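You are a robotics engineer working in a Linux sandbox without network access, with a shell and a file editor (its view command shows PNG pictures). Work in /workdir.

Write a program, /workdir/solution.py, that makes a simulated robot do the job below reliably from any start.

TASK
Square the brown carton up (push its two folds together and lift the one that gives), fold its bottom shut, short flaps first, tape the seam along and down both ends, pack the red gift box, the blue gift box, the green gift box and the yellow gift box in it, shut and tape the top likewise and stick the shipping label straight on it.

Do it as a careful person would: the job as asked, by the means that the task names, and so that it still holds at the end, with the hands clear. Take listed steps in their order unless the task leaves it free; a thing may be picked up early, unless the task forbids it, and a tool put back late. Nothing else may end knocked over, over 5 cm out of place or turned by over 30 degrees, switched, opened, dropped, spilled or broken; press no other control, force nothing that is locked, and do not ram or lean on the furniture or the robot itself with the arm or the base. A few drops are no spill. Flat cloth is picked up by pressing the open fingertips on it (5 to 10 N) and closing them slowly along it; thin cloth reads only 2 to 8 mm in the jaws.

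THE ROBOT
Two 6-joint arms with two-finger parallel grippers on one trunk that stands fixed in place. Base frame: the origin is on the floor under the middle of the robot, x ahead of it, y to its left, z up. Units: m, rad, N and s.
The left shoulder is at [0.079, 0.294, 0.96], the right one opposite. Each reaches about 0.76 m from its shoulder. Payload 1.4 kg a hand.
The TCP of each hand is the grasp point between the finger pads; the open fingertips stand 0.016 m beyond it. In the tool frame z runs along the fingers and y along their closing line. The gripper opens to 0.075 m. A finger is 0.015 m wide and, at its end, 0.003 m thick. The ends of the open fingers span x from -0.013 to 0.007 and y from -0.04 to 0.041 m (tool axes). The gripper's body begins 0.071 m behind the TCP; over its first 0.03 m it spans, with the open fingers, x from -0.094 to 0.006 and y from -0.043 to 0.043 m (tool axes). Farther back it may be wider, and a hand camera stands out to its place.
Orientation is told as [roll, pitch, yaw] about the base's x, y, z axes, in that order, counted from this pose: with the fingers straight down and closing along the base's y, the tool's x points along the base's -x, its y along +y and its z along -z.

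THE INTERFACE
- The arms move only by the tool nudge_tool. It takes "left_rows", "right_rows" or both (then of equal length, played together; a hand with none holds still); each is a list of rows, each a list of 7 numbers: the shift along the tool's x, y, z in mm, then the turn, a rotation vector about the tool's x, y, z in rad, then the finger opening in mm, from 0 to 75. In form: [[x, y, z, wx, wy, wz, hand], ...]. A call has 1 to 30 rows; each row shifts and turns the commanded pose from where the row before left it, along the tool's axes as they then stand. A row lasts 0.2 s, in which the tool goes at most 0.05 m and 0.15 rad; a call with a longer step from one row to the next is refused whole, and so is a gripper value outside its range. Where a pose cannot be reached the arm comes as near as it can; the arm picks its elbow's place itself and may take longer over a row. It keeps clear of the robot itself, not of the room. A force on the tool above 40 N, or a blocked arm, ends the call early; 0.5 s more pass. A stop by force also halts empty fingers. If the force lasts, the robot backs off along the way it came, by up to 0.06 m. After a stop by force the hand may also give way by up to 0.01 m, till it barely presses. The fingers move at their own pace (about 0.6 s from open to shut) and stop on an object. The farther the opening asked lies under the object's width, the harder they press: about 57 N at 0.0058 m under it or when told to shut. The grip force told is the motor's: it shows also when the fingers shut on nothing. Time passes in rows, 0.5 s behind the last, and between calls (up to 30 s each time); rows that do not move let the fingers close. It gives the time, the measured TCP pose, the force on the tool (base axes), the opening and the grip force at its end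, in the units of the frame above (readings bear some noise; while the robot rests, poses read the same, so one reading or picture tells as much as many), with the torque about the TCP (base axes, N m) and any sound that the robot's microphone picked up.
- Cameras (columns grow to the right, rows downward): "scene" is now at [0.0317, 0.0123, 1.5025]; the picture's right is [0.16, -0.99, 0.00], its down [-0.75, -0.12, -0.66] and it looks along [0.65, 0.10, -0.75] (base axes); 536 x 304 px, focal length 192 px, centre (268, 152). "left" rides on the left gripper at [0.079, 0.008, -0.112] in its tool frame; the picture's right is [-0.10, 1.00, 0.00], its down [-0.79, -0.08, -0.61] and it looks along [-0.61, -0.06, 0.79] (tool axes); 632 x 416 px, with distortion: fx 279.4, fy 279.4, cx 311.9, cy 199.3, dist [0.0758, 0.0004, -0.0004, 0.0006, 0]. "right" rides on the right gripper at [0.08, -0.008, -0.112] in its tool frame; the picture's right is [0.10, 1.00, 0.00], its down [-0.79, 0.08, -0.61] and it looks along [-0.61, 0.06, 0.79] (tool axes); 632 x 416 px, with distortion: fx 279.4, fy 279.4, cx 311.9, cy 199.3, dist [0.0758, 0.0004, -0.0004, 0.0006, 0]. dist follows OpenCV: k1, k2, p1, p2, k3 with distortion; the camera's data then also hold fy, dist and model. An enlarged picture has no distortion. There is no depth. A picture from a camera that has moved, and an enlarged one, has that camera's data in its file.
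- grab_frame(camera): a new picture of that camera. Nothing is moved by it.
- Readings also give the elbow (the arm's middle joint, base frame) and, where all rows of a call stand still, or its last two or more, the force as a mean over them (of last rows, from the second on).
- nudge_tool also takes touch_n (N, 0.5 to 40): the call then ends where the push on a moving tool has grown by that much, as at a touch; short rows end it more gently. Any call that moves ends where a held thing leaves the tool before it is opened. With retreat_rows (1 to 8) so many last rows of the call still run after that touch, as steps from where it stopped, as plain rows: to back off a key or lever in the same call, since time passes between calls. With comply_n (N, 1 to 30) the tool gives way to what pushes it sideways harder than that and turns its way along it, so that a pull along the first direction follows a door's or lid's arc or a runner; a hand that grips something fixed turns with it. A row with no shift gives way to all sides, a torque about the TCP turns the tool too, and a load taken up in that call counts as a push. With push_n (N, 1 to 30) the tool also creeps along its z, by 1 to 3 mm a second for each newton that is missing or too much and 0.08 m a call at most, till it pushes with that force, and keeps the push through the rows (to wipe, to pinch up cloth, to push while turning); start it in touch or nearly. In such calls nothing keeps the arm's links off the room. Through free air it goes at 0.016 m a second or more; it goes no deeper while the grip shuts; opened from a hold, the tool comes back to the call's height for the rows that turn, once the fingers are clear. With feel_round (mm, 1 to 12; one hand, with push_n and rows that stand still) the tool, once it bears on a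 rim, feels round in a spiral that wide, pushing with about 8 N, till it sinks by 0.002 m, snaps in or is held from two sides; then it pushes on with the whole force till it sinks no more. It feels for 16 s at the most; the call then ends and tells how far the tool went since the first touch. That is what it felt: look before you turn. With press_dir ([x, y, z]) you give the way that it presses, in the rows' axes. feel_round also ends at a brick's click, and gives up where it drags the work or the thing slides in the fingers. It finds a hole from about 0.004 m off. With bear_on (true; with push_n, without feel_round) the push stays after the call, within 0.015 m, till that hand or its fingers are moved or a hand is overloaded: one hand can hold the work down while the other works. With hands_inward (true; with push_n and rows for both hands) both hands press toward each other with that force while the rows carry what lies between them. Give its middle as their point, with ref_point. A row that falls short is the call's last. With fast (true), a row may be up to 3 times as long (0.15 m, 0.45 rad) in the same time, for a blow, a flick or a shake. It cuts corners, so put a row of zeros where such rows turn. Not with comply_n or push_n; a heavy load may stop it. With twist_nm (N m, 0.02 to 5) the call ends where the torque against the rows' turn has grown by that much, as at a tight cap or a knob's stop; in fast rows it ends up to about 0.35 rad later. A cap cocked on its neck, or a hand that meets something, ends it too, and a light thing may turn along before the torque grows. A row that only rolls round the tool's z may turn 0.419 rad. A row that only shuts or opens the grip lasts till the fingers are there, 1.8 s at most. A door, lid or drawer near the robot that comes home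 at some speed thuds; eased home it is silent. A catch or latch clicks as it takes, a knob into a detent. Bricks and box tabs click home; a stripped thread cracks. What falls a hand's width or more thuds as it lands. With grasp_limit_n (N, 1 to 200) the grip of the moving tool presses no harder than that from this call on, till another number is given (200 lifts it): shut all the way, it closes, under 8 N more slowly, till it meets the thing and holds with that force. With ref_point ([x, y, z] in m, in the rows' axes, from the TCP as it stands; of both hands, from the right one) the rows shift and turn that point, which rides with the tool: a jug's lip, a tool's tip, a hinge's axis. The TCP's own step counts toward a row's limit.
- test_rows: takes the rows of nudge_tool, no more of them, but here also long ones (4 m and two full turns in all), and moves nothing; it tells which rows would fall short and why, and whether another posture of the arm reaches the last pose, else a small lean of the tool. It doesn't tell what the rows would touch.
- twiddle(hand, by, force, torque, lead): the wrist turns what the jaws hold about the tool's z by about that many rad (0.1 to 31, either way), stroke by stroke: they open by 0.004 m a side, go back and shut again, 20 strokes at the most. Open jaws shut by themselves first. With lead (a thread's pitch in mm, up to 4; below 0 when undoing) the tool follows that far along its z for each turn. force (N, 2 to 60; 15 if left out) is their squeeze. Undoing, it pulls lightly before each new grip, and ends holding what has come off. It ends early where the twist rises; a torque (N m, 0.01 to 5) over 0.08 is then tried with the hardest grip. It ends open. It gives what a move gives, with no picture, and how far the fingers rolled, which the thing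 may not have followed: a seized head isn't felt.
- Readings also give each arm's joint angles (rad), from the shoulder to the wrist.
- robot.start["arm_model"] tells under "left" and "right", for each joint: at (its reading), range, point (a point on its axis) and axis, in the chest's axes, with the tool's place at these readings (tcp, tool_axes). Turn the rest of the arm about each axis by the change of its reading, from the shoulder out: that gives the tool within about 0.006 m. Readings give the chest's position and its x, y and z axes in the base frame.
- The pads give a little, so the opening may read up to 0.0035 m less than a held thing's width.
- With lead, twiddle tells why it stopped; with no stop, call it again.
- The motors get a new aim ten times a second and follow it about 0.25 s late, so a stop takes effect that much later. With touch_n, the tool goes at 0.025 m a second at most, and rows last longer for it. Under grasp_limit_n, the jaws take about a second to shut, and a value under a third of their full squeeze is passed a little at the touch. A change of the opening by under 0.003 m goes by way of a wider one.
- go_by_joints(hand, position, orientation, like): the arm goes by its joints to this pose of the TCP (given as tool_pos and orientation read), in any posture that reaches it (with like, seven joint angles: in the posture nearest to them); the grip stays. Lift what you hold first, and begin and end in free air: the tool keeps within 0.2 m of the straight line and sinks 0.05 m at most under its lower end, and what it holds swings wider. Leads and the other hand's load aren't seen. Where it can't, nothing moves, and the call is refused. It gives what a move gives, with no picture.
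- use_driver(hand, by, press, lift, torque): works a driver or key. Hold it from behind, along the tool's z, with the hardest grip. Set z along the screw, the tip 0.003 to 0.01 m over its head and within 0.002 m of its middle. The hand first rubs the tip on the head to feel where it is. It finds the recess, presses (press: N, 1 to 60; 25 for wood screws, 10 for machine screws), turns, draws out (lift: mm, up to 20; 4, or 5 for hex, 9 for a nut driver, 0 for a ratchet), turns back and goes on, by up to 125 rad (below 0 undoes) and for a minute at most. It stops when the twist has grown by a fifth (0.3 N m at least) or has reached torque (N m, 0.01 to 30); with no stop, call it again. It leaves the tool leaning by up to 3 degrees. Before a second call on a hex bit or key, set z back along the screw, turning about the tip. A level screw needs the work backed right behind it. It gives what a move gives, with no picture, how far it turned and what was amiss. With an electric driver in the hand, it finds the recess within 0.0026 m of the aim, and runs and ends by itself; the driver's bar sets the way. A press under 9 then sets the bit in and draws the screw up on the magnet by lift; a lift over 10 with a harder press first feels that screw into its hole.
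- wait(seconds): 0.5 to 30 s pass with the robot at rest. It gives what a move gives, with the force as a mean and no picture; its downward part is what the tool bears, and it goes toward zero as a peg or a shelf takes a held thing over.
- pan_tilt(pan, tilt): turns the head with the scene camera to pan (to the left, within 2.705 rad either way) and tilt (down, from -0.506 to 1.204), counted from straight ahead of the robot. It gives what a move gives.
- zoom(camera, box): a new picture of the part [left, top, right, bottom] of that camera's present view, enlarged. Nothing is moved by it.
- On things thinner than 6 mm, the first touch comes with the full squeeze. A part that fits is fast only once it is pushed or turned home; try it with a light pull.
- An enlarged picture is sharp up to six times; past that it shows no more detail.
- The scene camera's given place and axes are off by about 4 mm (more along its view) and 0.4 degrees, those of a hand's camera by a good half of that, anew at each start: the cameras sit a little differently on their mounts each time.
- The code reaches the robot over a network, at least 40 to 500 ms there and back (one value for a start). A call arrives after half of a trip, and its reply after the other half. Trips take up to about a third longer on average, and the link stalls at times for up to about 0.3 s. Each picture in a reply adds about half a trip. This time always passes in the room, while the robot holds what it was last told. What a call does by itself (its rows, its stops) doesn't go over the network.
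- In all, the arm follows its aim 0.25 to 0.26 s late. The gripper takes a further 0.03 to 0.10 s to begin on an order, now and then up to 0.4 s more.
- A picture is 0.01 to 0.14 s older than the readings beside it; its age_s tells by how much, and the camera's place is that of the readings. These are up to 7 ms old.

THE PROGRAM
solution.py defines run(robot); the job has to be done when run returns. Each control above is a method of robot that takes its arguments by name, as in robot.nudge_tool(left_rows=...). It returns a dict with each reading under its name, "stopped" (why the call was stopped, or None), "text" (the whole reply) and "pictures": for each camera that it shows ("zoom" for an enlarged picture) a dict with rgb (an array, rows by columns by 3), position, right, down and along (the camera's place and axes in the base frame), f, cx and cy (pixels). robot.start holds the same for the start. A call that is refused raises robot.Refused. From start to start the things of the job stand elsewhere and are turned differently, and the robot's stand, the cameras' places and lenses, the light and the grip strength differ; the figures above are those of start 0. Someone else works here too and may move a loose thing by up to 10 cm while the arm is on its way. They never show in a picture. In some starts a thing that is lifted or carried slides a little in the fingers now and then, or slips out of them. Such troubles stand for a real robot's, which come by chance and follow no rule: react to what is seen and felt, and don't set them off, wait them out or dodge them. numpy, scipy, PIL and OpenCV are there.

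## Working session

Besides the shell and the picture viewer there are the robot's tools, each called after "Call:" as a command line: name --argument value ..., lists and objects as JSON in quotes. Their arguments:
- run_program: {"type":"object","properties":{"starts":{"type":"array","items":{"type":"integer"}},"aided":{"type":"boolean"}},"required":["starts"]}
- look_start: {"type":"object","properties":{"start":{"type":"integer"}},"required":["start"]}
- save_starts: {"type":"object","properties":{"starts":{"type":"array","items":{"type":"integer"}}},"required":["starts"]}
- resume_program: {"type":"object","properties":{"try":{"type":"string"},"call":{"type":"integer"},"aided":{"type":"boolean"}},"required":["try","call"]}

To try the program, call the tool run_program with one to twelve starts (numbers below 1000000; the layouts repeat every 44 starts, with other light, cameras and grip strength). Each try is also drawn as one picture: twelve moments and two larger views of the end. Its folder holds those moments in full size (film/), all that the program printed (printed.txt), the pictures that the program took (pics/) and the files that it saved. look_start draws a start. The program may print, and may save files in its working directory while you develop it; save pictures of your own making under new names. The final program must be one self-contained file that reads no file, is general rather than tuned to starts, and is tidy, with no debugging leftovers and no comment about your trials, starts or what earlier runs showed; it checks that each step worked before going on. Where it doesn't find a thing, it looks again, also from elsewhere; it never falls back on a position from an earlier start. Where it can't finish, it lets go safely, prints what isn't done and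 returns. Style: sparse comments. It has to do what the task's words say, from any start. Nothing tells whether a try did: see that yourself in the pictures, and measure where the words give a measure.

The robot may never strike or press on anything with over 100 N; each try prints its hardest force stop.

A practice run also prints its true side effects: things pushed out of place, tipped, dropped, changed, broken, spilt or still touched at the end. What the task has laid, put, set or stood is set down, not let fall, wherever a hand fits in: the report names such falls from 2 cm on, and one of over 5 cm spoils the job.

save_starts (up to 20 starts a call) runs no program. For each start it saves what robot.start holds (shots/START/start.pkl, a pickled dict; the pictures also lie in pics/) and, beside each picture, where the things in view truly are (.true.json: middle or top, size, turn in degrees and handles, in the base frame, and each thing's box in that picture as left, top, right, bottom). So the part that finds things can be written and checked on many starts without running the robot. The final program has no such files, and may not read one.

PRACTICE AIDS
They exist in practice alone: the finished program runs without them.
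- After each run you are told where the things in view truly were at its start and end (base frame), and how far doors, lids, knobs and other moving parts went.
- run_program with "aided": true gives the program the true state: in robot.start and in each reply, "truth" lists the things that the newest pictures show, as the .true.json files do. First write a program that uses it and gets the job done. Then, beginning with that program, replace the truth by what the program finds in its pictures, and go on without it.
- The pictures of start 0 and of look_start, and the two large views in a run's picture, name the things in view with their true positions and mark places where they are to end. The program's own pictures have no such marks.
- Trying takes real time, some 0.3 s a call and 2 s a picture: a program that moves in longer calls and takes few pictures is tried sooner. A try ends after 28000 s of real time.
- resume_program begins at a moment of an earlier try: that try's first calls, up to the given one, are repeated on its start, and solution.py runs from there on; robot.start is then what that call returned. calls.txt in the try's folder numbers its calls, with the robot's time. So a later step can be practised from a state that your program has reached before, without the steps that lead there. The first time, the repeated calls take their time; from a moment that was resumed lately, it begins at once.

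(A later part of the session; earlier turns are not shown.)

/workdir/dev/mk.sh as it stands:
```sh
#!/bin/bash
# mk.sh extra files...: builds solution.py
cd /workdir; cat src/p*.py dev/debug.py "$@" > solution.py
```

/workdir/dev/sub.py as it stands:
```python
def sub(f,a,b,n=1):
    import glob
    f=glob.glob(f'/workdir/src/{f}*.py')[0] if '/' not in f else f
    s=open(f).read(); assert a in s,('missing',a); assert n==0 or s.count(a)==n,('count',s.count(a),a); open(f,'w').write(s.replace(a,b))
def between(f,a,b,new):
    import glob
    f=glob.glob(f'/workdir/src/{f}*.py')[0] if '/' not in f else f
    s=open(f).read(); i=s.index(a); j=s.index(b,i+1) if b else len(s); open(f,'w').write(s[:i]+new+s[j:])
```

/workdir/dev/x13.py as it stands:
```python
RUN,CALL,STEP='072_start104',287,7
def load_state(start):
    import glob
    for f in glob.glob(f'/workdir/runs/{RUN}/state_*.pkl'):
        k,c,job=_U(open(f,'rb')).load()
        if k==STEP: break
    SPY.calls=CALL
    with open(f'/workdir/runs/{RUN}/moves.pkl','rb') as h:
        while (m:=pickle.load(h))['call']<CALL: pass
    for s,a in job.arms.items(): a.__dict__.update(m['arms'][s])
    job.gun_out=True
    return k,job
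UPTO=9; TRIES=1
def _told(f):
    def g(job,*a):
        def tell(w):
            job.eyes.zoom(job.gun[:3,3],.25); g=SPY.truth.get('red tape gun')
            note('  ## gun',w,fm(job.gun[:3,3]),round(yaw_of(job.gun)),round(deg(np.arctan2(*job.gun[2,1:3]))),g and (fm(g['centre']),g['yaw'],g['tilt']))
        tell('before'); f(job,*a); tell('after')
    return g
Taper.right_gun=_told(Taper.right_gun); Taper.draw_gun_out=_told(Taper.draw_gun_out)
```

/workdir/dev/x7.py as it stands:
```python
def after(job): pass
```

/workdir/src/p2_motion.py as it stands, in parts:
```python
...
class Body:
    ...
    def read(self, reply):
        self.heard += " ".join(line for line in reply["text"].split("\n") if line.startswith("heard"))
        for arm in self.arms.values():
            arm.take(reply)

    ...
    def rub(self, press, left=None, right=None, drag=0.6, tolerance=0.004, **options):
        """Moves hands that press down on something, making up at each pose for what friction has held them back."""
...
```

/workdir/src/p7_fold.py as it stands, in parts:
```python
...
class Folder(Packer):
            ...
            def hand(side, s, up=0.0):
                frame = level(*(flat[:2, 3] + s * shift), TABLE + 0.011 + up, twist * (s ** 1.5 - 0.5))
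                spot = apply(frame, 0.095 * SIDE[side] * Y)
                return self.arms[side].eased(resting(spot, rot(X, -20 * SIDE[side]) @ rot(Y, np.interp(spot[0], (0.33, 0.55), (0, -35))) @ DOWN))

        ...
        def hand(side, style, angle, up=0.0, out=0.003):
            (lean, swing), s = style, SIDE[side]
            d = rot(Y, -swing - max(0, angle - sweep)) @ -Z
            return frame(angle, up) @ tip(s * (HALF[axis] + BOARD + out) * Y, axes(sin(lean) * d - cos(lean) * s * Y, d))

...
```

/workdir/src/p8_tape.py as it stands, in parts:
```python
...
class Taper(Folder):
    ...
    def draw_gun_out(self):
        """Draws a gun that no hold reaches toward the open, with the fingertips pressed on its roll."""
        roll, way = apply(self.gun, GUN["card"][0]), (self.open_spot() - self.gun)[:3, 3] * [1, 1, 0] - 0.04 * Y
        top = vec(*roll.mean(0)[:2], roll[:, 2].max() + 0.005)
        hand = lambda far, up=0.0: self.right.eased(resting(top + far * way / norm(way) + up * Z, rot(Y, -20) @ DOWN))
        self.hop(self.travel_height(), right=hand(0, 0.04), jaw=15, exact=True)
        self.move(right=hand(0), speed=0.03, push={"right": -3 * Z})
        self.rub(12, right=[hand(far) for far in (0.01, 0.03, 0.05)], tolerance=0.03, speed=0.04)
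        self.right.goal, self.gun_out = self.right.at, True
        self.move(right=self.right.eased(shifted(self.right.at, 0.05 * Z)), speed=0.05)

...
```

View /workdir/runs/075_start104/film.png

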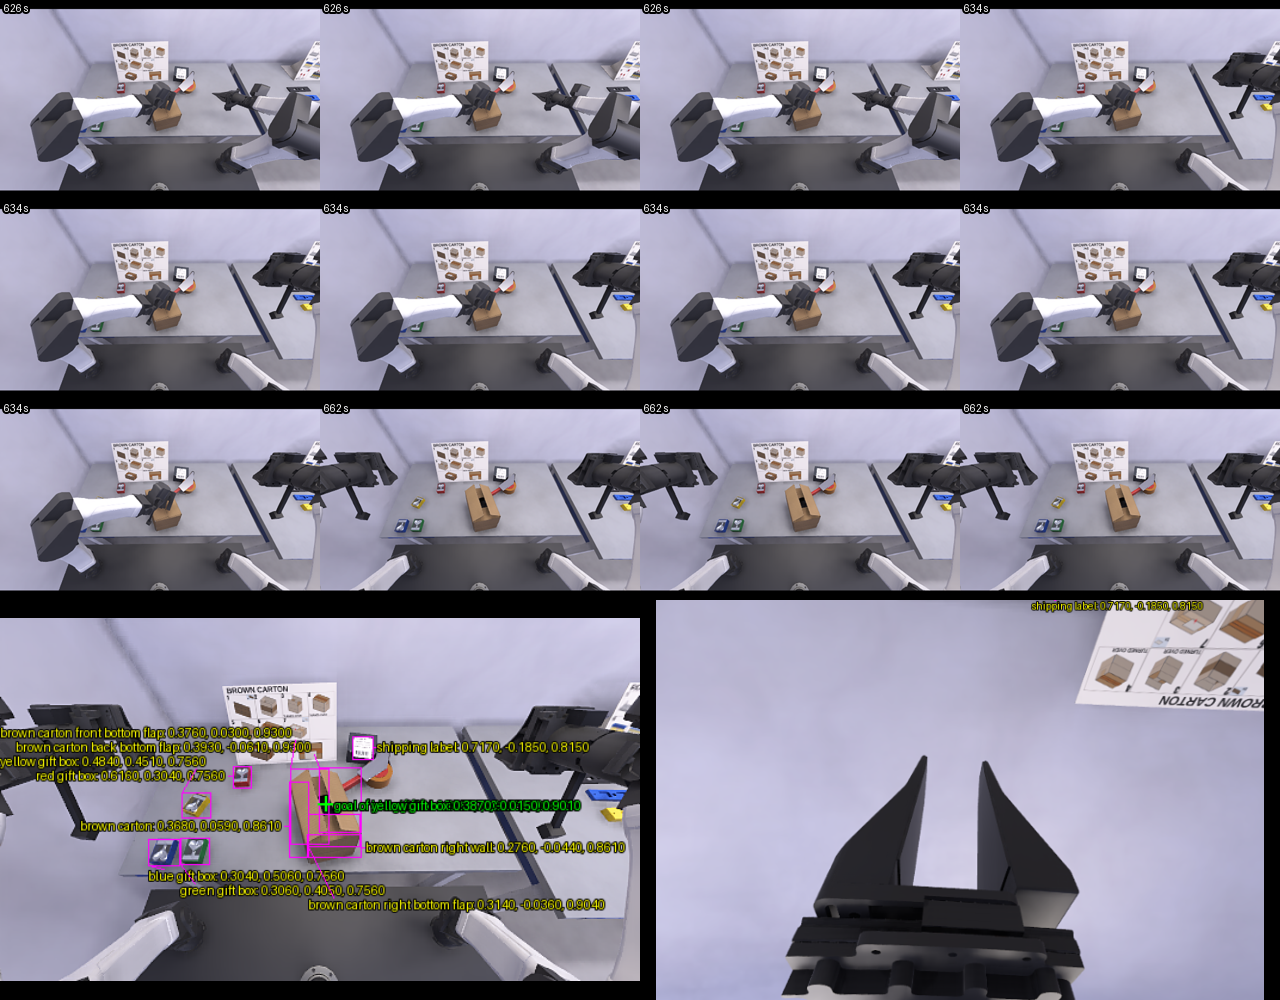

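```bash
cd /workdir && python3 - <<'E'
exec(open('dev/sub.py').read())
sub('p8_','''self.rub(12, right=[hand(far) for far in (0.01, 0.03, 0.05)], tolerance=0.03, speed=0.04)''','''self.rub(9, right=[hand(far) for far in (0.02, 0.04, 0.06)], tolerance=0.03, speed=0.03)''')
E
bash dev/mk.sh dev/x7.py dev/x13.py && echo ok
```

```text
ok
```

Call:
resume_program --try "072_start104" --call 287 --aided true

```text
start 104: the program ran to its end; ended at 1055 s after 183 calls; force stops 0; side effects: none; picture: runs/076_start104/film.png
truly, at the start (base frame, m): brown carton middle [0.374, 0.057, 0.742], turned -14.0 degrees; red gift box middle [0.616, 0.304, 0.756], turned -86.0 degrees; brown carton inside top [0.364, 0.019, 0.818], turned -14.0 degrees; blue gift box middle [0.339, 0.305, 0.756], turned 81.0 degrees; green gift box middle [0.501, 0.222, 0.756], turned -14.0 degrees; yellow gift box middle [0.52, 0.392, 0.756], turned 78.0 degrees; shipping label middle [0.717, -0.185, 0.815], turned -100.0 degrees; brown carton left bottom flap middle [0.32, -0.011, 0.748], turned to 0.0 degrees (shut 90.0, open 0.0); brown carton front bottom flap middle [0.353, -0.024, 0.742], turned to 0.0 degrees (shut 90.0, open 0.0); brown carton left wall middle [0.34, 0.066, 0.748], turned to 2.0 degrees (shut 90.0, open 0.0); brown carton left top flap middle [0.36, 0.144, 0.748], turned to 0.0 degrees (shut 90.0, open 0.0); brown carton front top flap middle [0.395, 0.139, 0.742], turned to 0.0 degrees (shut 90.0, open 0.0); brown carton back bottom flap middle [0.499, -0.061, 0.751], turned to 0.0 degrees (shut 90.0, open 0.0); brown carton back wall middle [0.519, 0.02, 0.751], turned to 178.0 degrees (shut 90.0, open 0.0); brown carton back top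 flap middle [0.54, 0.101, 0.751], turned to 0.0 degrees (shut 90.0, open 0.0); red tape gun middle [0.493, -0.259, 0.769], turned 25.0 degrees
truly, at the end (base frame, m): brown carton middle [0.36, 0.052, 0.861], turned -163.0 degrees; red gift box middle [0.616, 0.304, 0.756], turned -86.0 degrees; brown carton inside top [0.382, -0.021, 0.901], turned -163.0 degrees; blue gift box middle [0.304, 0.506, 0.756], turned 89.0 degrees; green gift box middle [0.306, 0.405, 0.756], turned -91.0 degrees; yellow gift box middle [0.484, 0.451, 0.756], turned 69.0 degrees; shipping label middle [0.717, -0.185, 0.815], turned -100.0 degrees; brown carton back bottom flap middle [0.389, -0.067, 0.93], turned to 53.3 degrees (shut 90.0, open 0.0); brown carton front bottom flap middle [0.369, 0.023, 0.93], turned to 52.8 degrees (shut 90.0, open 0.0); brown carton back wall middle [0.398, -0.097, 0.861], turned to 92.6 degrees (shut 90.0, open 0.0); brown carton right bottom flap middle [0.309, -0.045, 0.904], turned to 88.8 degrees (shut 90.0, open 0.0); brown carton right wall middle [0.272, -0.054, 0.861], turned to 87.4 degrees (shut 90.0, open 0.0)
truly, parts that move: brown carton left bottom flap turns from 90 (shut) to 0 (open) degrees: 0 at the start, 0 to 90 on the way, 88.8 at the end; brown carton front bottom flap turns from 90 (shut) to 0 (open) degrees: 0 at the start, 0 to 89.7 on the way, 52.8 at the end; brown carton left wall turns from 90 (shut) to 0 (open) degrees: 2 at the start, 2 to 87.6 on the way, 87.6 at the end; brown carton left top flap turns from 90 (shut) to 0 (open) degrees: 0 at the start, 0 to 0 on the way, 0 at the end; brown carton front top flap turns from 90 (shut) to 0 (open) degrees: 0 at the start, 0 to 1.4 on the way, 1.3 at the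 end; brown carton back bottom flap turns from 90 (shut) to 0 (open) degrees: 0 at the start, 0 to 90.3 on the way, 53.3 at the end; brown carton back wall turns from 90 (shut) to 0 (open) degrees: 178 at the start, 92.4 to 178 on the way, 92.6 at the end; brown carton back top flap turns from 90 (shut) to 0 (open) degrees: 0 at the start, 0 to 0 on the way, 0 at the end
Could not tape the bottom: the tape does not take hold.
GAVE UP at 7
```

```bash
cd /workdir && cp solution_069.py solution.py && cat runs/076_start104/printed.txt | tail -20 | cut -c1-200; grep -n "## gun b\|Trouble\|draw_gun\|>" runs/076_start104/notes.txt | cut -c1-80 | head -50
```

```text
Could not tape the bottom: the tape does not take hold.
GAVE UP at 7
3:  ## gun before (597 -193 768) -48 -180 ('(598 -200 775)', -51.0, 165)
4: #294 draw_gun_out:1650 r(619 -228 842) e(3 -2 2) F(0 0 -0) w15 B(393 -21 861)
5: #295 draw_gun_out:1651 r(609 -230 809) e(-6 -3 9) F(-9 -2 8) w15 B(393 -21 86
6: #296 draw_gun_out:1652 r(597 -249 804) e(-6 -7 -5) F(6 3 8) w15 B(393 -21 861
7: #297 draw_gun_out:1652 r(581 -265 794) e(-14 -13 -9) F(7 4 9) w15 B(393 -21 8
8: #298 draw_gun_out:1652 r(582 -267 794) e(-8 -5 -6) F(4 4 9) w15 B(393 -21 861
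9: #299 draw_gun_out:1654 r(583 -273 842) e(1 -6 -2) F(0 0 -1) w15 B(393 -21 861
13:  ## gun before (590 -197 768) -53 -180 ('(597 -207 767)', -55.0, 176)
14: #307 draw_gun_out:1650 r(605 -233 832) e(0 -2 -8) F(-2 -0 -1) w15 B(393 -21 
15: #308 draw_gun_out:1651 r(598 -234 803) e(-7 -3 3) F(1 0 13) w15 B(393 -21 86
16: #309 draw_gun_out:1652 r(589 -248 800) e(-4 -1 -3) F(5 5 10) w15 B(393 -21 8
17: #310 draw_gun_out:1652 r(577 -266 794) e(-7 -4 -6) F(4 4 8) w15 B(393 -21 86
18: #311 draw_gun_out:1652 r(565 -281 791) e(-10 -6 -10) F(6 3 8) w15 B(393 -21 
19: #312 draw_gun_out:1654 r(568 -287 840) e(3 -6 -0) F(3 -0 -1) w15 B(393 -21 8
23:  ## gun before (588 -198 768) -53 -180 ('(595 -208 767)', -55.0, 176)
24: #317 draw_gun_out:1650 r(603 -234 834) e(-1 -2 -6) F(-1 -1 -0) w15 B(393 -21
25: #318 draw_gun_out:1651 r(595 -236 802) e(-9 -3 2) F(1 -1 14) w15 B(393 -21 8
26: #319 draw_gun_out:1652 r(589 -250 800) e(-3 -2 -3) F(4 4 8) w15 B(393 -21 86
27: #320 draw_gun_out:1652 r(574 -267 794) e(-8 -5 -6) F(5 3 9) w15 B(393 -21 86
28: #321 draw_gun_out:1652 r(564 -281 791) e(-10 -6 -9) F(5 4 8) w15 B(393 -21 8
29: #322 draw_gun_out:1654 r(566 -288 840) e(2 -7 -0) F(0 -1 -1) w15 B(393 -21 8
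33:  ## gun before (585 -200 768) -51 -180 ('(592 -210 767)', -53.0, 176)
34: #327 draw_gun_out:1650 r(596 -237 828) e(-6 -3 -12) F(-2 -1 -0) w15 B(393 -2
35: #328 draw_gun_out:1651 r(591 -237 802) e(-10 -3 2) F(0 -0 13) w15 B(393 -21 
36: #329 draw_gun_out:1652 r(585 -253 800) e(-4 -3 -3) F(4 3 2) w15 B(393 -21 86
37: #330 draw_gun_out:1652 r(573 -268 794) e(-8 -5 -6) F(4 3 7) w15 B(393 -21 86
38: #331 draw_gun_out:1652 r(558 -287 789) e(-14 -10 -11) F(2 2 16) w15 B(393 -2
39: #332 draw_gun_out:1654 r(560 -294 840) e(2 -7 1) F(-0 0 -2) w15 B(393 -21 86
43:  ## gun before (585 -198 768) -49 -180 ('(592 -208 767)', -51.0, 176)
44: #337 draw_gun_out:1650 r(605 -234 835) e(2 -2 -5) F(-2 -1 -1) w15 B(393 -21 
45: #338 draw_gun_out:1651 r(594 -235 802) e(-9 -3 2) F(-1 -1 12) w15 B(393 -21 
46: #339 draw_gun_out:1652 r(588 -249 800) e(-3 -1 -3) F(4 6 10) w16 B(393 -21 8
47: #340 draw_gun_out:1652 r(574 -267 794) e(-6 -4 -6) F(6 4 5) w15 B(393 -21 86
48: #341 draw_gun_out:1652 r(563 -283 791) e(-9 -6 -9) F(6 4 8) w15 B(393 -21 86
49: #342 draw_gun_out:1654 r(563 -288 841) e(0 -5 1) F(1 -0 -1) w15 B(393 -21 86
53:  ## gun before (581 -202 768) -48 -180 ('(587 -212 767)', -49.0, 176)
54: #347 draw_gun_out:1650 r(596 -238 830) e(-4 -3 -10) F(-3 -0 -1) w15 B(393 -2
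55: #348 draw_gun_out:1651 r(590 -238 802) e(-9 -3 2) F(0 0 11) w15 B(393 -21 86
56: #349 draw_gun_out:1652 r(584 -252 800) e(-3 -1 -3) F(6 5 9) w16 B(393 -21 86
57: #350 draw_gun_out:1652 r(571 -270 794) e(-7 -3 -6) F(6 4 9) w15 B(393 -21 86
58: #351 draw_gun_out:1652 r(561 -287 791) e(-8 -7 -9) F(6 3 8) w15 B(393 -21 86
59: #352 draw_gun_out:1654 r(563 -291 841) e(2 -4 -0) F(0 0 -2) w15 B(393 -21 86
63:  ## gun before (573 -210 768) -43 -180 ('(579 -220 767)', -45.0, 176)
64: #357 draw_gun_out:1650 r(593 -245 836) e(-1 -3 -4) F(-1 -0 -0) w15 B(393 -21
65: #358 draw_gun_out:1651 r(585 -245 802) e(-9 -3 2) F(0 -1 11) w15 B(393 -21 8
66: #359 draw_gun_out:1652 r(579 -258 800) e(-4 0 -3) F(4 4 10) w16 B(393 -21 86
67: #360 draw_gun_out:1652 r(566 -278 795) e(-7 -4 -5) F(4 4 9) w15 B(393 -21 86
68: #361 draw_gun_out:1652 r(553 -295 791) e(-11 -7 -9) F(6 3 8) w15 B(393 -21 8
69: #362 draw_gun_out:1654 r(555 -298 842) e(2 -3 1) F(1 0 -1) w15 B(393 -21 861
73:  ## gun before (564 -221 768) -43 -180 ('(570 -231 767)', -45.0, 176)
```

```bash
cd /workdir && sed -n '73,200p' runs/076_start104/notes.txt | grep -v draw_gun_out | cut -c1-135 | tail -75
```

```text
 #385 right_gun:1669 r(388 -324 781) e(-1 2 4) F(-0 -1 5) w50 B(393 -21 861) y16 t180 w88 b[- 90 90 90]
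 #386 right_gun:1670 r(372 -355 790) e(2 -0 -2) F(-0 4 1) w50 B(393 -21 861) y16 t180 w88 b[- 90 90 90]
  ## gun after (440 -390 790) -42 -95 ('(449 -397 789)', -49.0, 90)
 #388 park:974 r(344 -360 1160) e(-2 0 -5) F(1 -2 2) w50 B(393 -21 861) y16 t180 w88 b[- 90 90 90]
   found tape gun (448 -389 788) -48
  ## gun before (448 -389 788) -48 -90 ('(449 -397 789)', -49.0, 90)
 #391 right_gun:1658 r(389 -331 805) e(-5 -2 -4) F(-1 -1 -1) w60 B(393 -21 861) y16 t180 w88 b[- 90 90 90]
 #392 right_gun:1659 r(394 -329 808) e(0 -1 -1) F(2 0 0) w60 B(393 -21 861) y16 t180 w88 b[- 90 90 90]
 #393 right_gun:1660 r(410 -343 772) e(1 3 -0) F(1 1 1) w60 B(393 -21 861) y16 t180 w88 b[- 90 90 90]
 #394 right_gun:1661 r(410 -343 772) e(1 2 -0) F(2 -1 1) w34 B(393 -21 861) y16 t180 w88 b[- 90 90 90]
 #395 right_gun:1665 r(537 -504 832) e(2 -3 -6) F(-0 2 -2) w34 B(393 -21 861) y16 t180 w88 b[- 90 90 90]
 #396 right_gun:1666 r(535 -500 816) e(0 1 2) F(-1 -0 -1) w34 B(393 -21 861) y16 t180 w88 b[- 90 90 90]
 #397 right_gun:1668 r(386 -365 772) e(1 -0 1) F(1 -0 0) w34 B(393 -21 861) y16 t180 w88 b[- 90 90 90]
 #398 right_gun:1669 r(385 -363 778) e(-1 2 7) F(-1 -1 5) w50 B(393 -21 861) y16 t180 w88 b[- 90 90 90]
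 #399 right_gun:1670 r(360 -390 783) e(2 -3 -5) F(1 0 -3) w50 B(393 -21 861) y16 t180 w88 b[- 90 90 90]
  ## gun after (440 -390 779) -30 -15 ('(440 -410 773)', -21.0, 4)
 #401 park:974 r(344 -359 1161) e(-2 1 -4) F(0 -3 2) w50 B(393 -21 861) y16 t180 w88 b[- 90 90 90]
   found tape gun (449 -392 769) -29
 #403 take_gun:1685 r(405 -390 831) e(0 -1 2) F(0 0 0) w60 B(393 -21 861) y16 t180 w88 b[- 90 90 90]
 #405 take_gun:1692 r(406 -391 794) e(-4 1 -2) F(-2 -0 0) w60 B(393 -21 861) y16 t180 w88 b[- 90 90 90]
 #406 take_gun:1693 r(405 -391 748) e(-4 0 -3) F(-0 0 1) w60 B(393 -21 861) y16 t180 w88 b[- 90 90 90]
 #407 take_gun:1694 r(409 -391 750) e(-1 0 -1) F(1 1 -1) w60 B(393 -21 861) y16 t180 w88 b[- 90 90 90]
 #408 take_gun:1695 r(409 -391 750) e(-1 0 -1) F(1 -1 -0) w22 B(393 -21 861) y16 t180 w88 b[- 90 90 90]
 #409 take_gun:1699 r(550 -507 867) e(-3 -0 -4) F(1 1 -6) w22 B(393 -21 861) y16 t180 w88 b[- 90 90 90]
 #411 tape_seam:1910 r(528 29 945) e(-0 -4 -10) F(0 -0 -5) w22 B(393 -21 861) y16 t180 w88 b[- 90 90 90]
 #414 lay_gun:1722 r(724 -369 868) e(-0 -6 -1) F(-4 1 -4) w22 B(393 -21 861) y16 t180 w88 b[90 90 90 90]
 #415 lay_gun:1724 r(736 -366 807) e(11 -3 23) F(-0 -1 -2) w22 B(393 -21 861) y16 t180 w88 b[90 90 90 90]
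 #416 lay_gun:1726 r(743 -367 803) e(19 -5 34) F(-1 1 2) w22 B(393 -21 861) y16 t180 w88 b[90 90 90 90]
 #417 lay_gun:1728 r(563 -382 772) e(19 -5 13) F(-1 1 -0) w22 B(393 -21 861) y16 t180 w88 b[90 90 90 90]
 #418 lay_gun:1729 r(548 -380 765) e(4 -2 5) F(-1 0 0) w60 B(393 -21 861) y16 t180 w88 b[90 90 90 90]
 #419 lay_gun:1730 r(543 -378 825) e(-1 -1 -3) F(0 0 -2) w60 B(393 -21 861) y16 t180 w88 b[90 90 90 90]
 #420 park:974 r(344 -358 1163) e(-1 2 -2) F(1 0 2) w60 B(393 -21 861) y16 t180 w88 b[90 90 90 90]
   found tape gun (588 -354 769) 13
   found tape gun (588 -354 769) 13
 #423 take_gun:1685 r(549 -382 824) e(-4 -1 -5) F(2 -1 0) w60 B(393 -21 861) y16 t180 w88 b[90 90 90 90]
 #425 take_gun:1692 r(555 -382 793) e(-3 -2 -3) F(-2 -0 0) w60 B(393 -21 861) y16 t180 w88 b[- 90 90 90]
 #426 take_gun:1693 r(554 -382 748) e(-5 -2 -3) F(-0 -0 1) w60 B(393 -21 861) y16 t180 w88 b[- 90 90 90]
 #427 take_gun:1694 r(557 -383 750) e(-1 -2 -1) F(3 -1 0) w60 B(393 -21 861) y16 t180 w88 b[- 90 90 90]
 #428 take_gun:1694 r(557 -382 750) e(-1 -2 -1) F(2 -0 0) w60 B(393 -21 861) y16 t180 w88 b[- 90 90 90]
 #429 take_gun:1695 r(557 -382 750) e(-1 -2 -1) F(0 0 0) w22 B(393 -21 861) y16 t180 w88 b[- 90 90 90]
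 #430 take_gun:1699 r(741 -373 864) e(-2 -2 -7) F(1 -0 -6) w22 B(393 -21 861) y16 t180 w88 b[- 90 90 90]
 #432 tape_seam:1910 r(525 31 948) e(-4 -2 -7) F(-0 0 -4) w22 B(393 -21 861) y16 t180 w88 b[- 90 90 90]
   hold (-42 -18 -21) 21
 #436 fly_roller:1819 (-140 1 -25) p75 d(0 0) T(-138 -2 -27) B(393 -21 861) y16 t180 w88 b[90 90 90 90]
   > stopped in row 2 (left hand): the arm was blocked (hand on something outside); the commanded pose is now the measured one
 #439 bear_down:1822 l(397 -28 930) e(4 -4 6) F(-0 0 2) w75 B(393 -21 861) y16 t180 w88 b[89 89 79 65]
 #440 bear_down:1822 l(387 -13 916) e(5 3 -1) F(-0 -0 8) w75 B(393 -20 861) y16 t180 w88 b[90 90 87 87]
 #441 press_tail:1838 (-120 -2 -18) p79 d(0 0) T(-126 -0 -18) B(391 -20 861) y16 t180 w88 b[90 90 88 88] rip
 #443 inch:1831 (-113 -0 -31) p82 d(0 0) T(-124 1 -36) B(382 -23 861) y17 t180 w88 b[90 90 88 88] rip
 #444 inch:1831 (-112 -0 -33) p82 d(0 0) T(-123 2 -35) B(382 -23 861) y17 t180 w88 b[90 90 88 88]
 #445 inch:1831 (-113 -0 -34) p82 d(0 0) T(-125 2 -37) B(382 -23 861) y17 t180 w88 b[90 90 88 88]
 #446 inch:1831 (-112 -0 -39) p82 d(0 0) T(-123 2 -41) B(382 -23 861) y17 t180 w88 b[90 90 88 89]
 #447 inch:1831 (-113 -0 -39) p82 d(0 0) T(-125 2 -42) B(382 -23 861) y17 t180 w88 b[90 90 88 89]
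 #448 inch:1831 (-112 -0 -44) p82 d(0 0) T(-124 2 -47) B(382 -23 861) y17 t180 w88 b[90 90 88 89]
 #449 inch:1831 (-111 -1 -46) p82 d(0 0) T(-124 2 -49) B(382 -23 861) y17 t180 w88 b[90 90 88 89]
 #450 inch:1831 (-112 -0 -50) p82 d(0 0) T(-124 2 -52) B(382 -23 861) y17 t180 w88 b[90 90 88 89]
 #451 inch:1831 (-112 -1 -47) p81 d(0 0) T(-124 2 -49) B(382 -23 861) y17 t180 w88 b[90 90 88 89]
 #452 inch:1831 (-112 -1 -40) p80 d(0 0) T(-124 3 -42) B(382 -23 861) y17 t180 w88 b[90 90 88 89]
 #453 inch:1831 (-112 -1 -34) p79 d(0 0) T(-123 -3 -37) B(381 -23 861) y16 t180 w87 b[90 90 88 89]
 #454 inch:1831 (-112 -1 -27) p78 d(0 0) T(-126 -2 -29) B(381 -23 861) y16 t180 w87 b[90 90 88 89]
 #455 inch:1831 (-111 -1 -20) p77 d(0 0) T(-124 -2 -23) B(381 -23 861) y16 t180 w87 b[90 90 88 89]
FAILED tape the bottom Trouble('the tape does not take hold') tape_seam:1915 tape_far_end:1864 need_tape:1815
 #457 fly_roller:1819 (-125 1 80) p47 d(0 0) T(-133 2 78) B(381 -23 861) y16 t180 w87 b[90 90 88 89] snap
 #459 lay_gun:1722 r(725 -366 868) e(1 -4 -1) F(-5 2 -4) w22 B(381 -23 861) y16 t180 w87 b[90 90 88 89]
 #460 lay_gun:1724 r(720 -365 777) e(-5 -3 -7) F(-2 -0 -5) w22 B(381 -23 861) y16 t180 w87 b[90 90 88 89]
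 #461 lay_gun:1726 r(726 -366 773) e(2 -3 4) F(-1 -0 1) w22 B(381 -23 861) y16 t180 w87 b[90 90 88 89]
 #462 lay_gun:1728 r(542 -380 750) e(2 -2 2) F(-1 -0 2) w22 B(381 -23 861) y16 t180 w87 b[90 90 88 89]
 #463 lay_gun:1729 r(542 -380 750) e(2 -2 2) F(-1 1 -1) w60 B(381 -23 861) y16 t180 w87 b[90 90 88 89]
 #464 lay_gun:1730 r(539 -379 823) e(-0 -1 -4) F(0 0 -2) w60 B(381 -23 861) y16 t180 w87 b[90 90 88 89]
 #465 park:974 r(347 -360 1164) e(2 0 -1) F(1 0 3) w60 B(381 -23 861) y16 t180 w87 b[90 90 88 89]
   found tape gun (572 -350 769) 15
 #467 withdraw:2044 l(391 -12 928) e(4 -3 13) F(-1 0 2) w75 B(382 -25 861) y17 t180 w87 b[90 90 75 75]
 #468 withdraw:2044 r(346 -359 1162) e(-0 0 -2) F(0 1 1) w75 B(382 -25 861) y17 t180 w87 b[89 89 74 75]
 #469 withdraw:2047 l(367 2 962) e(1 1 -3) F(1 -0 -4) w75 B(379 -23 861) y16 t180 w87 b[89 89 53 53]
 #470 park:974 l(345 360 1163) e(-1 -0 -1) F(0 -2 -3) w75 B(379 -23 861) y15 t180 w87 b[- 89 53 53]
```

```bash
cd /workdir && sed -n 173,360p src/p8_tape.py
```

```text
    def check_hold(self):
        """The hand's camera shows whether the gun has slid in the fingers since it was taken up."""
        T = self.right.at @ inv(self.hold)
        seen = held_gun_in(self.eyes.look("right"), T, {"red": [HANDLE]}, range(0, 41, 8), (0, 0.01, 0.02), (30, 16, 7, 3))
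        if self.holds_gun() and not within(seen, T, 0.018, 8):
            self.hold_gun(inv(seen) @ self.right.at)

    def see_seam(self):
        self.need_gun()
        gun = apply(self.right.at @ inv(self.hold), GUN_BLOCKS)
        view = self.eyes.zoom(np.concatenate([*gun, *self.carton()]), 0.015)
        view.hidden |= cv2.dilate(view.cover(gun), None, iterations=8)
        found = carton_in(view, [self.box], self.upper, self.lower)
        if found is not None:
            self.box = found[0]
        return view

    def see_gun(self):
        """Takes from one picture where the carton stands and how the gun sits in the hand."""
        view = self.see_seam()
        view.hidden = view.blank()
        view.hide(arm_balls("left", self.left.at, self.left.width))
        seen = held_gun_in(view, self.right.at @ inv(self.hold), GUN_WITH_TAPE, range(-12, 17, 4), [0], (16, 12, 7, 3))
        self.hold_gun(inv(seen) @ self.right.at)

    def seam(self):
        """The middle of the shut flaps, with x toward the robot."""
        return level(*apply(self.box, (HINGE[1] + BOARD / 2) * Z), yaw_of(self.box) + 180)

    def roller(self):
        return apply(inv(self.seam()), self.right.end)

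    def gun_pose(self, u, w, pitch, skew=0):
        return self.seam() @ pose([u, sway(u), w] + self.felt, rot(Z, skew) @ axes(Y, vec(-cos(pitch), 0, -sin(pitch)))) @ pose(-ROLLER)

    def gun_leeway(self, gun):
        hand, handle = gun @ self.hold, apply(gun, np.linspace(HANDLE[:4], HANDLE[4:], 5).reshape(-1, 3))
        return min((self.right.margin(hand) - 0.08) / 6, room(arm_balls("right", hand, 22)[:-15], TRUNK + [RIGHT_SHOULDER]) - 0.01, room(handle, TRUNK) - 0.012)

    def gun_at(self, u, w, pitch):
        """The hand's pose that puts the roller so far along the seam and so high, with the pitch as near as the arm allows."""
        tight = []
        for more, skew in sorted(itertools.product(range(-20, 21, 2), range(-6, 7, 2)), key=lambda c: c[0] ** 2 + 1.3 * c[1] ** 2):
            gun = self.gun_pose(u, w, pitch + more, skew)
            if (leeway := self.gun_leeway(gun)) > 0:
                return gun @ self.hold
            tight.append((gun, leeway - abs(more) / 2000))
        return best(tight, -np.inf) @ self.hold

    def run_roller(self, slope, press, stations):
        """Presses the roller along a face of the carton, mending its way at each station, until the tape is heard to part."""
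        arm, R = self.right, self.seam()[:3, :3]
        along, _, out = rot(Y, slope).T
        for u, w, pitch in stations:
            self.need_gun()
            if "snap" in self.heard:
                return
            arm.goal = arm.at
            self.move(right=self.gun_at(u + ROLLER_RADIUS * out[0], w + ROLLER_RADIUS * out[2], pitch), speed=0.02, spin=12, rest=1,
                      push={"right": R @ (self.drag[0] * along + self.drag[1] * Y - press * out)})
            miss = arm.miss @ R
            self.drag = np.clip(self.drag - vec(50 * miss @ along, 35 * miss[1]), -2.5, 2.5)
            self.felt = np.clip(self.felt + 0.7 * (miss @ out) * out, [-0.025, 0, -0.012], [0.025, 0, 0.012])

    def need_tape(self, rips):
        """Tape that has taken hold is heard to rip off its roll."""
        heard, self.heard = self.heard, ""
        if "snap" in heard or heard.count("rip") < rips:
            raise Trouble("the tape has parted early" if "snap" in heard else "the tape does not take hold")

    def fly_roller(self, *stations):
        self.right.goal, self.drag = self.right.at, np.zeros(2)
        self.move(right=[self.right.goal] + [self.gun_at(*station) for station in stations], speed=0.04, spin=20, exact=True)

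    def bear_down(self, force, along=0.0):
        self.move(left=self.left.goal, push={"left": self.seam()[:3, :3] @ vec(along, 0, -force)})

    def inch(self, step, flatten=0.0):
        """A small step up or down a wall that keeps the roller in line."""
        arm, across = self.right, self.seam()[:3, 1]
        self.need_gun()
        u, v, _ = self.roller()
        arm.goal = shifted(arm.goal, 0.4 * (sway(u) - v) * across)
        roller = apply(arm.goal, arm.push_at)
        self.move(right=pose(roller + step * Z, rot(across, flatten)) @ pose(-roller) @ arm.goal, speed=abs(step) / 0.6, push={"right": arm.push})

    def press_tail(self, end, pitch):
        """Presses the roller on an end wall and inches it down until tape is heard to pay out near the wall's middle."""
        arm, out = self.right, end * self.seam()[:3, 0]
        self.felt = SAG * Z
        on_wall = self.gun_at(end * (END + ROLLER_RADIUS), -0.024, pitch)
        self.move(right=[on_wall, on_wall], speed=0.02, rest=1, push={"right": [-1.5 * out, -5 * out]})
        if end > 0:
            self.move(right=shifted(on_wall, np.clip(arm.miss @ out, -0.01, 0) * out), speed=0.02, push={"right": -5 * out})
        self.see_seam()
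        for _ in range(20):
            w, known = self.roller()[2], len(self.heard)
            if w > 0.006:
                raise Trouble("the roller has slipped over the carton's edge")
            if w < -0.046 or arm.miss[2] > 0.018 or "snap" in self.heard:
                break
            self.inch(-0.003)
            if "rip" in self.heard[:known] and "rip" in self.heard[known:] and (w + self.roller()[2]) / 2 < -0.027:
                break
        self.felt = vec(self.roller()[0] - end * (END + ROLLER_RADIUS), 0, 0)
        return self.roller()[2]

    def tape_far_end(self):
        self.heard = ""
        self.fly_roller((-0.15, 0.02, 62), (-0.142, -0.022, 76))
        self.bear_down(13, -3)
        lowest = self.press_tail(-1, 80)
        self.heard = ""
        for _ in range(10):
            if self.roller()[2] < min(lowest + 0.027, -0.01):
                self.inch(0.007, 1)
        self.heard = self.heard.split("snap")[-1]
        self.need_tape(1)
        on_wall, self.felt = self.right.at, vec(self.felt[0], 0, SAG)
        self.fly_roller((-0.128, 0.008, 75), (-0.13, 0.025, 70))
        self.bear_down(10)
        self.see_gun()
        self.felt[0] = np.clip(apply(inv(self.seam()) @ on_wall, self.right.push_at)[0] + END + ROLLER_RADIUS - 0.006, -0.008, 0.008)

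    def tape_top(self):
        stations = lambda *places: [(u, 0, np.interp(u, (-0.1, 0, 0.1), (64, 48, 40))) for u in places]
        behind = lambda up, out=0.0: self.left.eased(self.box @ resting([0.06, 0.01 + out, HINGE[1] + 0.002 + up], rot(X, -40) @ axes(-Z, Y)))
        self.fly_roller((-0.097, 0.025, 64))
        self.run_roller(0, 6.5, stations(-0.097, -0.085))
        self.need_tape(0)
        self.move(left=[self.straddle(0.01), shifted(self.straddle(0.03), vec(-0.02, 0.02, 0))], speed=0.05)
        self.swing(left=[shifted(self.straddle(0.04), vec(-0.05, 0.14, 0)), behind(0.04, 0.13)], jaw=40)
        self.see_gun()
        self.felt[0] = 0
        self.run_roller(0, 6.5, stations(*np.linspace(-0.068, 0.04, 7)))
        self.need_tape(2)
        self.move(left=behind(0.02))
        self.move(left=behind(0), push={"left": -8 * Z}, speed=0.04)
        self.see_gun()
        self.run_roller(0, 6.5, stations(0.058, 0.075, 0.09, 0.103))

    def tape_near_end(self):
        self.fly_roller((0.11, 0.02, 38), (0.135, 0.012, 38), (0.135, -0.012, 38))
        self.need_tape(1)
        self.bear_down(13, 2.3)
        self.right.goal = self.right.at
        lowest = self.press_tail(1, 38)
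        self.run_roller(90, 5.5, [(END, lowest + 0.003, pitch) for pitch in range(42, 67, 4)])
        self.bear_down(12)
        self.fly_roller((0.15, -0.04, 52), (0.15, 0.04, 42))
        if "snap" not in self.heard or "rip" not in self.heard:
            raise Trouble("the tape is not pressed on and cut at the near end")

    def tape_seam(self):
        self.felt = SAG * Z
        if not self.left.push.any():
            self.shut_again()
        well_held = lambda: self.holds_gun() and any(self.hold is hold for hold in TAPING_HOLDS)
        for _ in range(5):
            if self.holds_gun():
                self.rest_gun()
            self.take_gun()
            if well_held():
                self.swing(right=self.gun_way() + [self.gun_at(-0.15, 0.04, 55)], speed=0.15, exact=True)
                self.check_hold()
            if well_held():
                break
        self.see_gun()
        self.tape_far_end()
        self.tape_top()
        self.tape_near_end()
        self.move(left=shifted(self.left.goal, 0.04 * Z), speed=0.05)
        self.park("left")
        self.move(right=self.gun_at(0, 0.08, 40))

    def lift_gun_off(self):
        """Takes the gun off the carton from wherever it is. Rising, it draws the tape over its blade."""
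        u, v, w = self.roller()
        if abs(v) < 0.08 and w < 0.07:
            self.felt, pitch = np.zeros(3), np.interp(u, (-0.12, 0, 0.12), (72, 52, 42))
            u += 0.015 * np.sign(u) * (w < 0.005)
            self.fly_roller((u, w + 0.01, pitch), (u, 0.04, pitch), (u, 0.09, 45))
```

```bash
cd /workdir && grep -H "^FAILED" runs/0{59,61,62,63,64,65,72}_*/notes.txt | sed 's/runs\///; s/\/notes.txt:FAILED//' | cut -c1-130 | uniq -c | awk '{$1=$1};1' | cut -c1-125; echo; grep -c "arm was blocked" runs/0{63,64,65,72}_*/notes.txt | grep -v ":0" | sed 's/runs\///; s/\/notes.txt//' | tr '\n' ' '
```

```text
3 059_start21 lay the label on Trouble('the right hand cannot reach its work') lay_label:1781 bring_label:1769 take_label:175
3 059_start22 pack the green gift box Trouble('the green gift box does not go into the carton') <lambda>:1819 pack:1180
1 059_start23 tape the top Trouble("the roller has slipped over the carton's edge") tape_seam:1713 tape_far_end:1661 press_ta
1 059_start26 tape the top Trouble("the roller has slipped over the carton's edge") tape_seam:1713 tape_far_end:1661 press_ta
3 059_start27 tape the bottom Trouble('the tape gun is not to be seen') tape_seam:1708 take_gun:1514 find_gun:940 ff:1987 fin
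1 059_start29 square the carton Trouble('a move was stopped (stopped in row 17 (right hand): the force on the tool passed its
2 059_start29 square the carton Trouble('the flat carton does not slide to the work place') square:1274 bring_flat:1211
1 059_start30 find the things Trouble("the right hand's camera does not agree with the head's") survey:975
2 059_start30 find the things Trouble("the left hand's camera does not agree with the head's") survey:975
3 059_start55 tape the bottom Trouble('the right hand cannot reach its work') tape_seam:1711 swing:429 move:384
1 061_start21 tape the top Trouble('the tape gun has slipped out of the fingers') tape_seam:1751 sg:2052 see_gun:1604 need_gu
2 061_start21 tape the top Trouble('the tape gun is not to be seen') tape_seam:1744 take_gun:1541 find_gun:942 ff:2036 find:9
3 061_start22 pack the yellow gift box Trouble('the yellow gift box does not go into the carton') <lambda>:1863 pack:1190
1 061_start55 tape the top Trouble('the tape does not take hold') tape_seam:1752 tape_far_end:1702 need_tape:1657
1 061_start60 square the carton Trouble('a move was stopped (stopped in row 4 (left hand): the force on the tool passed its l
1 061_start60 pack the blue gift box Trouble('the carton is no longer where it was') <lambda>:1863 pack:1187 stow:1156 confir
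1 061_start60 pack the blue gift box Trouble('the blue gift box does not go into the carton') <lambda>:1863 pack:1190
1 061_start60 pack the blue gift box Trouble('the left hand cannot reach its work') <lambda>:1863 pack:1187 stow:1158 move:38
1 061_start67 square the carton Trouble('a move was stopped (stopped in row 4 (left hand): the force on the tool passed its l
1 061_start67 tape the bottom Trouble('the tape gun has slipped out of the fingers') tape_seam:1751 sg:2052 see_gun:1604 need
2 061_start67 tape the bottom Trouble('the tape gun is not to be seen') tape_seam:1744 take_gun:1541 find_gun:942 ff:2036 fin
1 062_start18 make room Trouble('the green gift box is not to be seen') make_room:1866 clear_gifts:1136 pull:1127 find_gift:9
1 062_start21 make room Trouble('the green gift box is not to be seen') make_room:1866 clear_gifts:1136 pull:1127 find_gift:9
1 062_start5 make room Trouble('the blue gift box is not to be seen') make_room:1866 clear_gifts:1136 pull:1127 find_gift:949
1 063_start44 tape the bottom Trouble('the tape has parted early') tape_seam:1750 tape_top:1713 need_tape:1656
1 063_start44 tape the bottom Trouble('the right hand cannot reach its work') tape_seam:1751 tape_near_end:1733 fly_roller:16
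1 063_start47 tape the top Trouble('the tape does not take hold') tape_seam:1749 tape_far_end:1701 need_tape:1656
1 063_start67 tape the top Trouble('the tape does not take hold') tape_seam:1749 tape_far_end:1701 need_tape:1656
2 064_start33 pack the red gift box Trouble('the yellow gift box is not to be seen') <lambda>:1876 pack:1179 clear_gifts:1137
3 065_start35 tape the bottom Trouble('the tape gun is not to be seen') tape_seam:1805 take_gun:1580 find_gun:968 ff:2094 fin
1 065_start44 square the carton Trouble('a move was stopped (stopped in row 3 (left hand): the force on the tool passed its l
3 072_start104 tape the bottom Trouble('the tape gun is not to be seen') tape_seam:1890 take_gun:1662 find_gun:992 ff:2179 fi
```

```bash
cd /workdir && grep -n "def room" -A60 src/p1_geometry.py | grep -v "^[0-9]*-$" | head -120; grep -n "def grid\|def tip\|def resting\|def travel_height" -A4 src/p*.py | cut -d- -f3- | cut -c1-170; grep -n "arm_balls" src/p*.py | cut -c1-190
```

```text
208:def room(spheres, blocks):
209-    """The least distance from spheres or points to blocks."""
210-    least = 1.0
211-    for corners in blocks:
212-        edges = corners[[4, 2, 1]] - corners[0]
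213-        size = norm(edges, axis=1)
214-        d = abs((spheres[:, :3] - corners.mean(0)) @ (edges.T / size)) - size / 2
215-        least = min(least, np.min(norm(np.maximum(d, 0), axis=1) + np.minimum(d.max(1), 0) - spheres[:, 3:].sum(1)))
216-    return least
src/p1_geometry.py:118:def grid(xs, ys, z=0.0, count=15):
    return np.array([[x, y, z] for x in np.linspace(*xs, count) for y in np.linspace(*ys, count)])


def drum(x, y, radius, low, high):

src/p1_geometry.py:137:def tip(p, R):
    """The TCP pose that puts the fingertips at p."""
    return pose(p, R) @ pose(-FINGERTIP)


src/p1_geometry.py:142:def resting(p, R, jaw=0):
    """The TCP pose with the fingertips over p and their lowest corner at its height."""
    return shifted(tip(p, R), abs(R[2, :2]) @ [0.01, 0.003 + jaw / 2000] * Z)



src/p6_gifts.py:54:    def travel_height(self):
        return TABLE + 0.12 if self.box is None else np.max(self.carton(), (0, 1))[2] + 0.075

    def pick(self, colour, choose):
        """Takes a gift box up with the hold that choose gives for it. Gives that hold, or None."""
src/p1_geometry.py:198:def arm_balls(side, T, jaw):
src/p4_eyes.py:202:            spheres = arm_balls(arm.side, T, 75)
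src/p4_eyes.py:227:            view.hide(arm_balls(side, arm.at, arm.width))
src/p5_job.py:110:        for T in viewpoints(arm, flat[:3, 3], arm_balls(other.side, other.at, 75)):
src/p6_gifts.py:26:        spheres = arm_balls("left", hand, jaw)
src/p8_tape.py:59:            spheres = arm_balls("right", hand, 38)
src/p8_tape.py:194:        view.hide(arm_balls("left", self.left.at, self.left.width))
src/p8_tape.py:210:        return min((self.right.margin(hand) - 0.08) / 6, room(arm_balls("right", hand, 22)[:-15], TRUNK + [RIGHT_SHOULDER]) - 0.01, room(handle, TRUNK) - 0.012)
src/p8z_label.py:10:        return min(room(arm_balls("right", self.pinch(self.label, tilt, back, 0.008), 40), blocks) for back in (0, 0.04))
```

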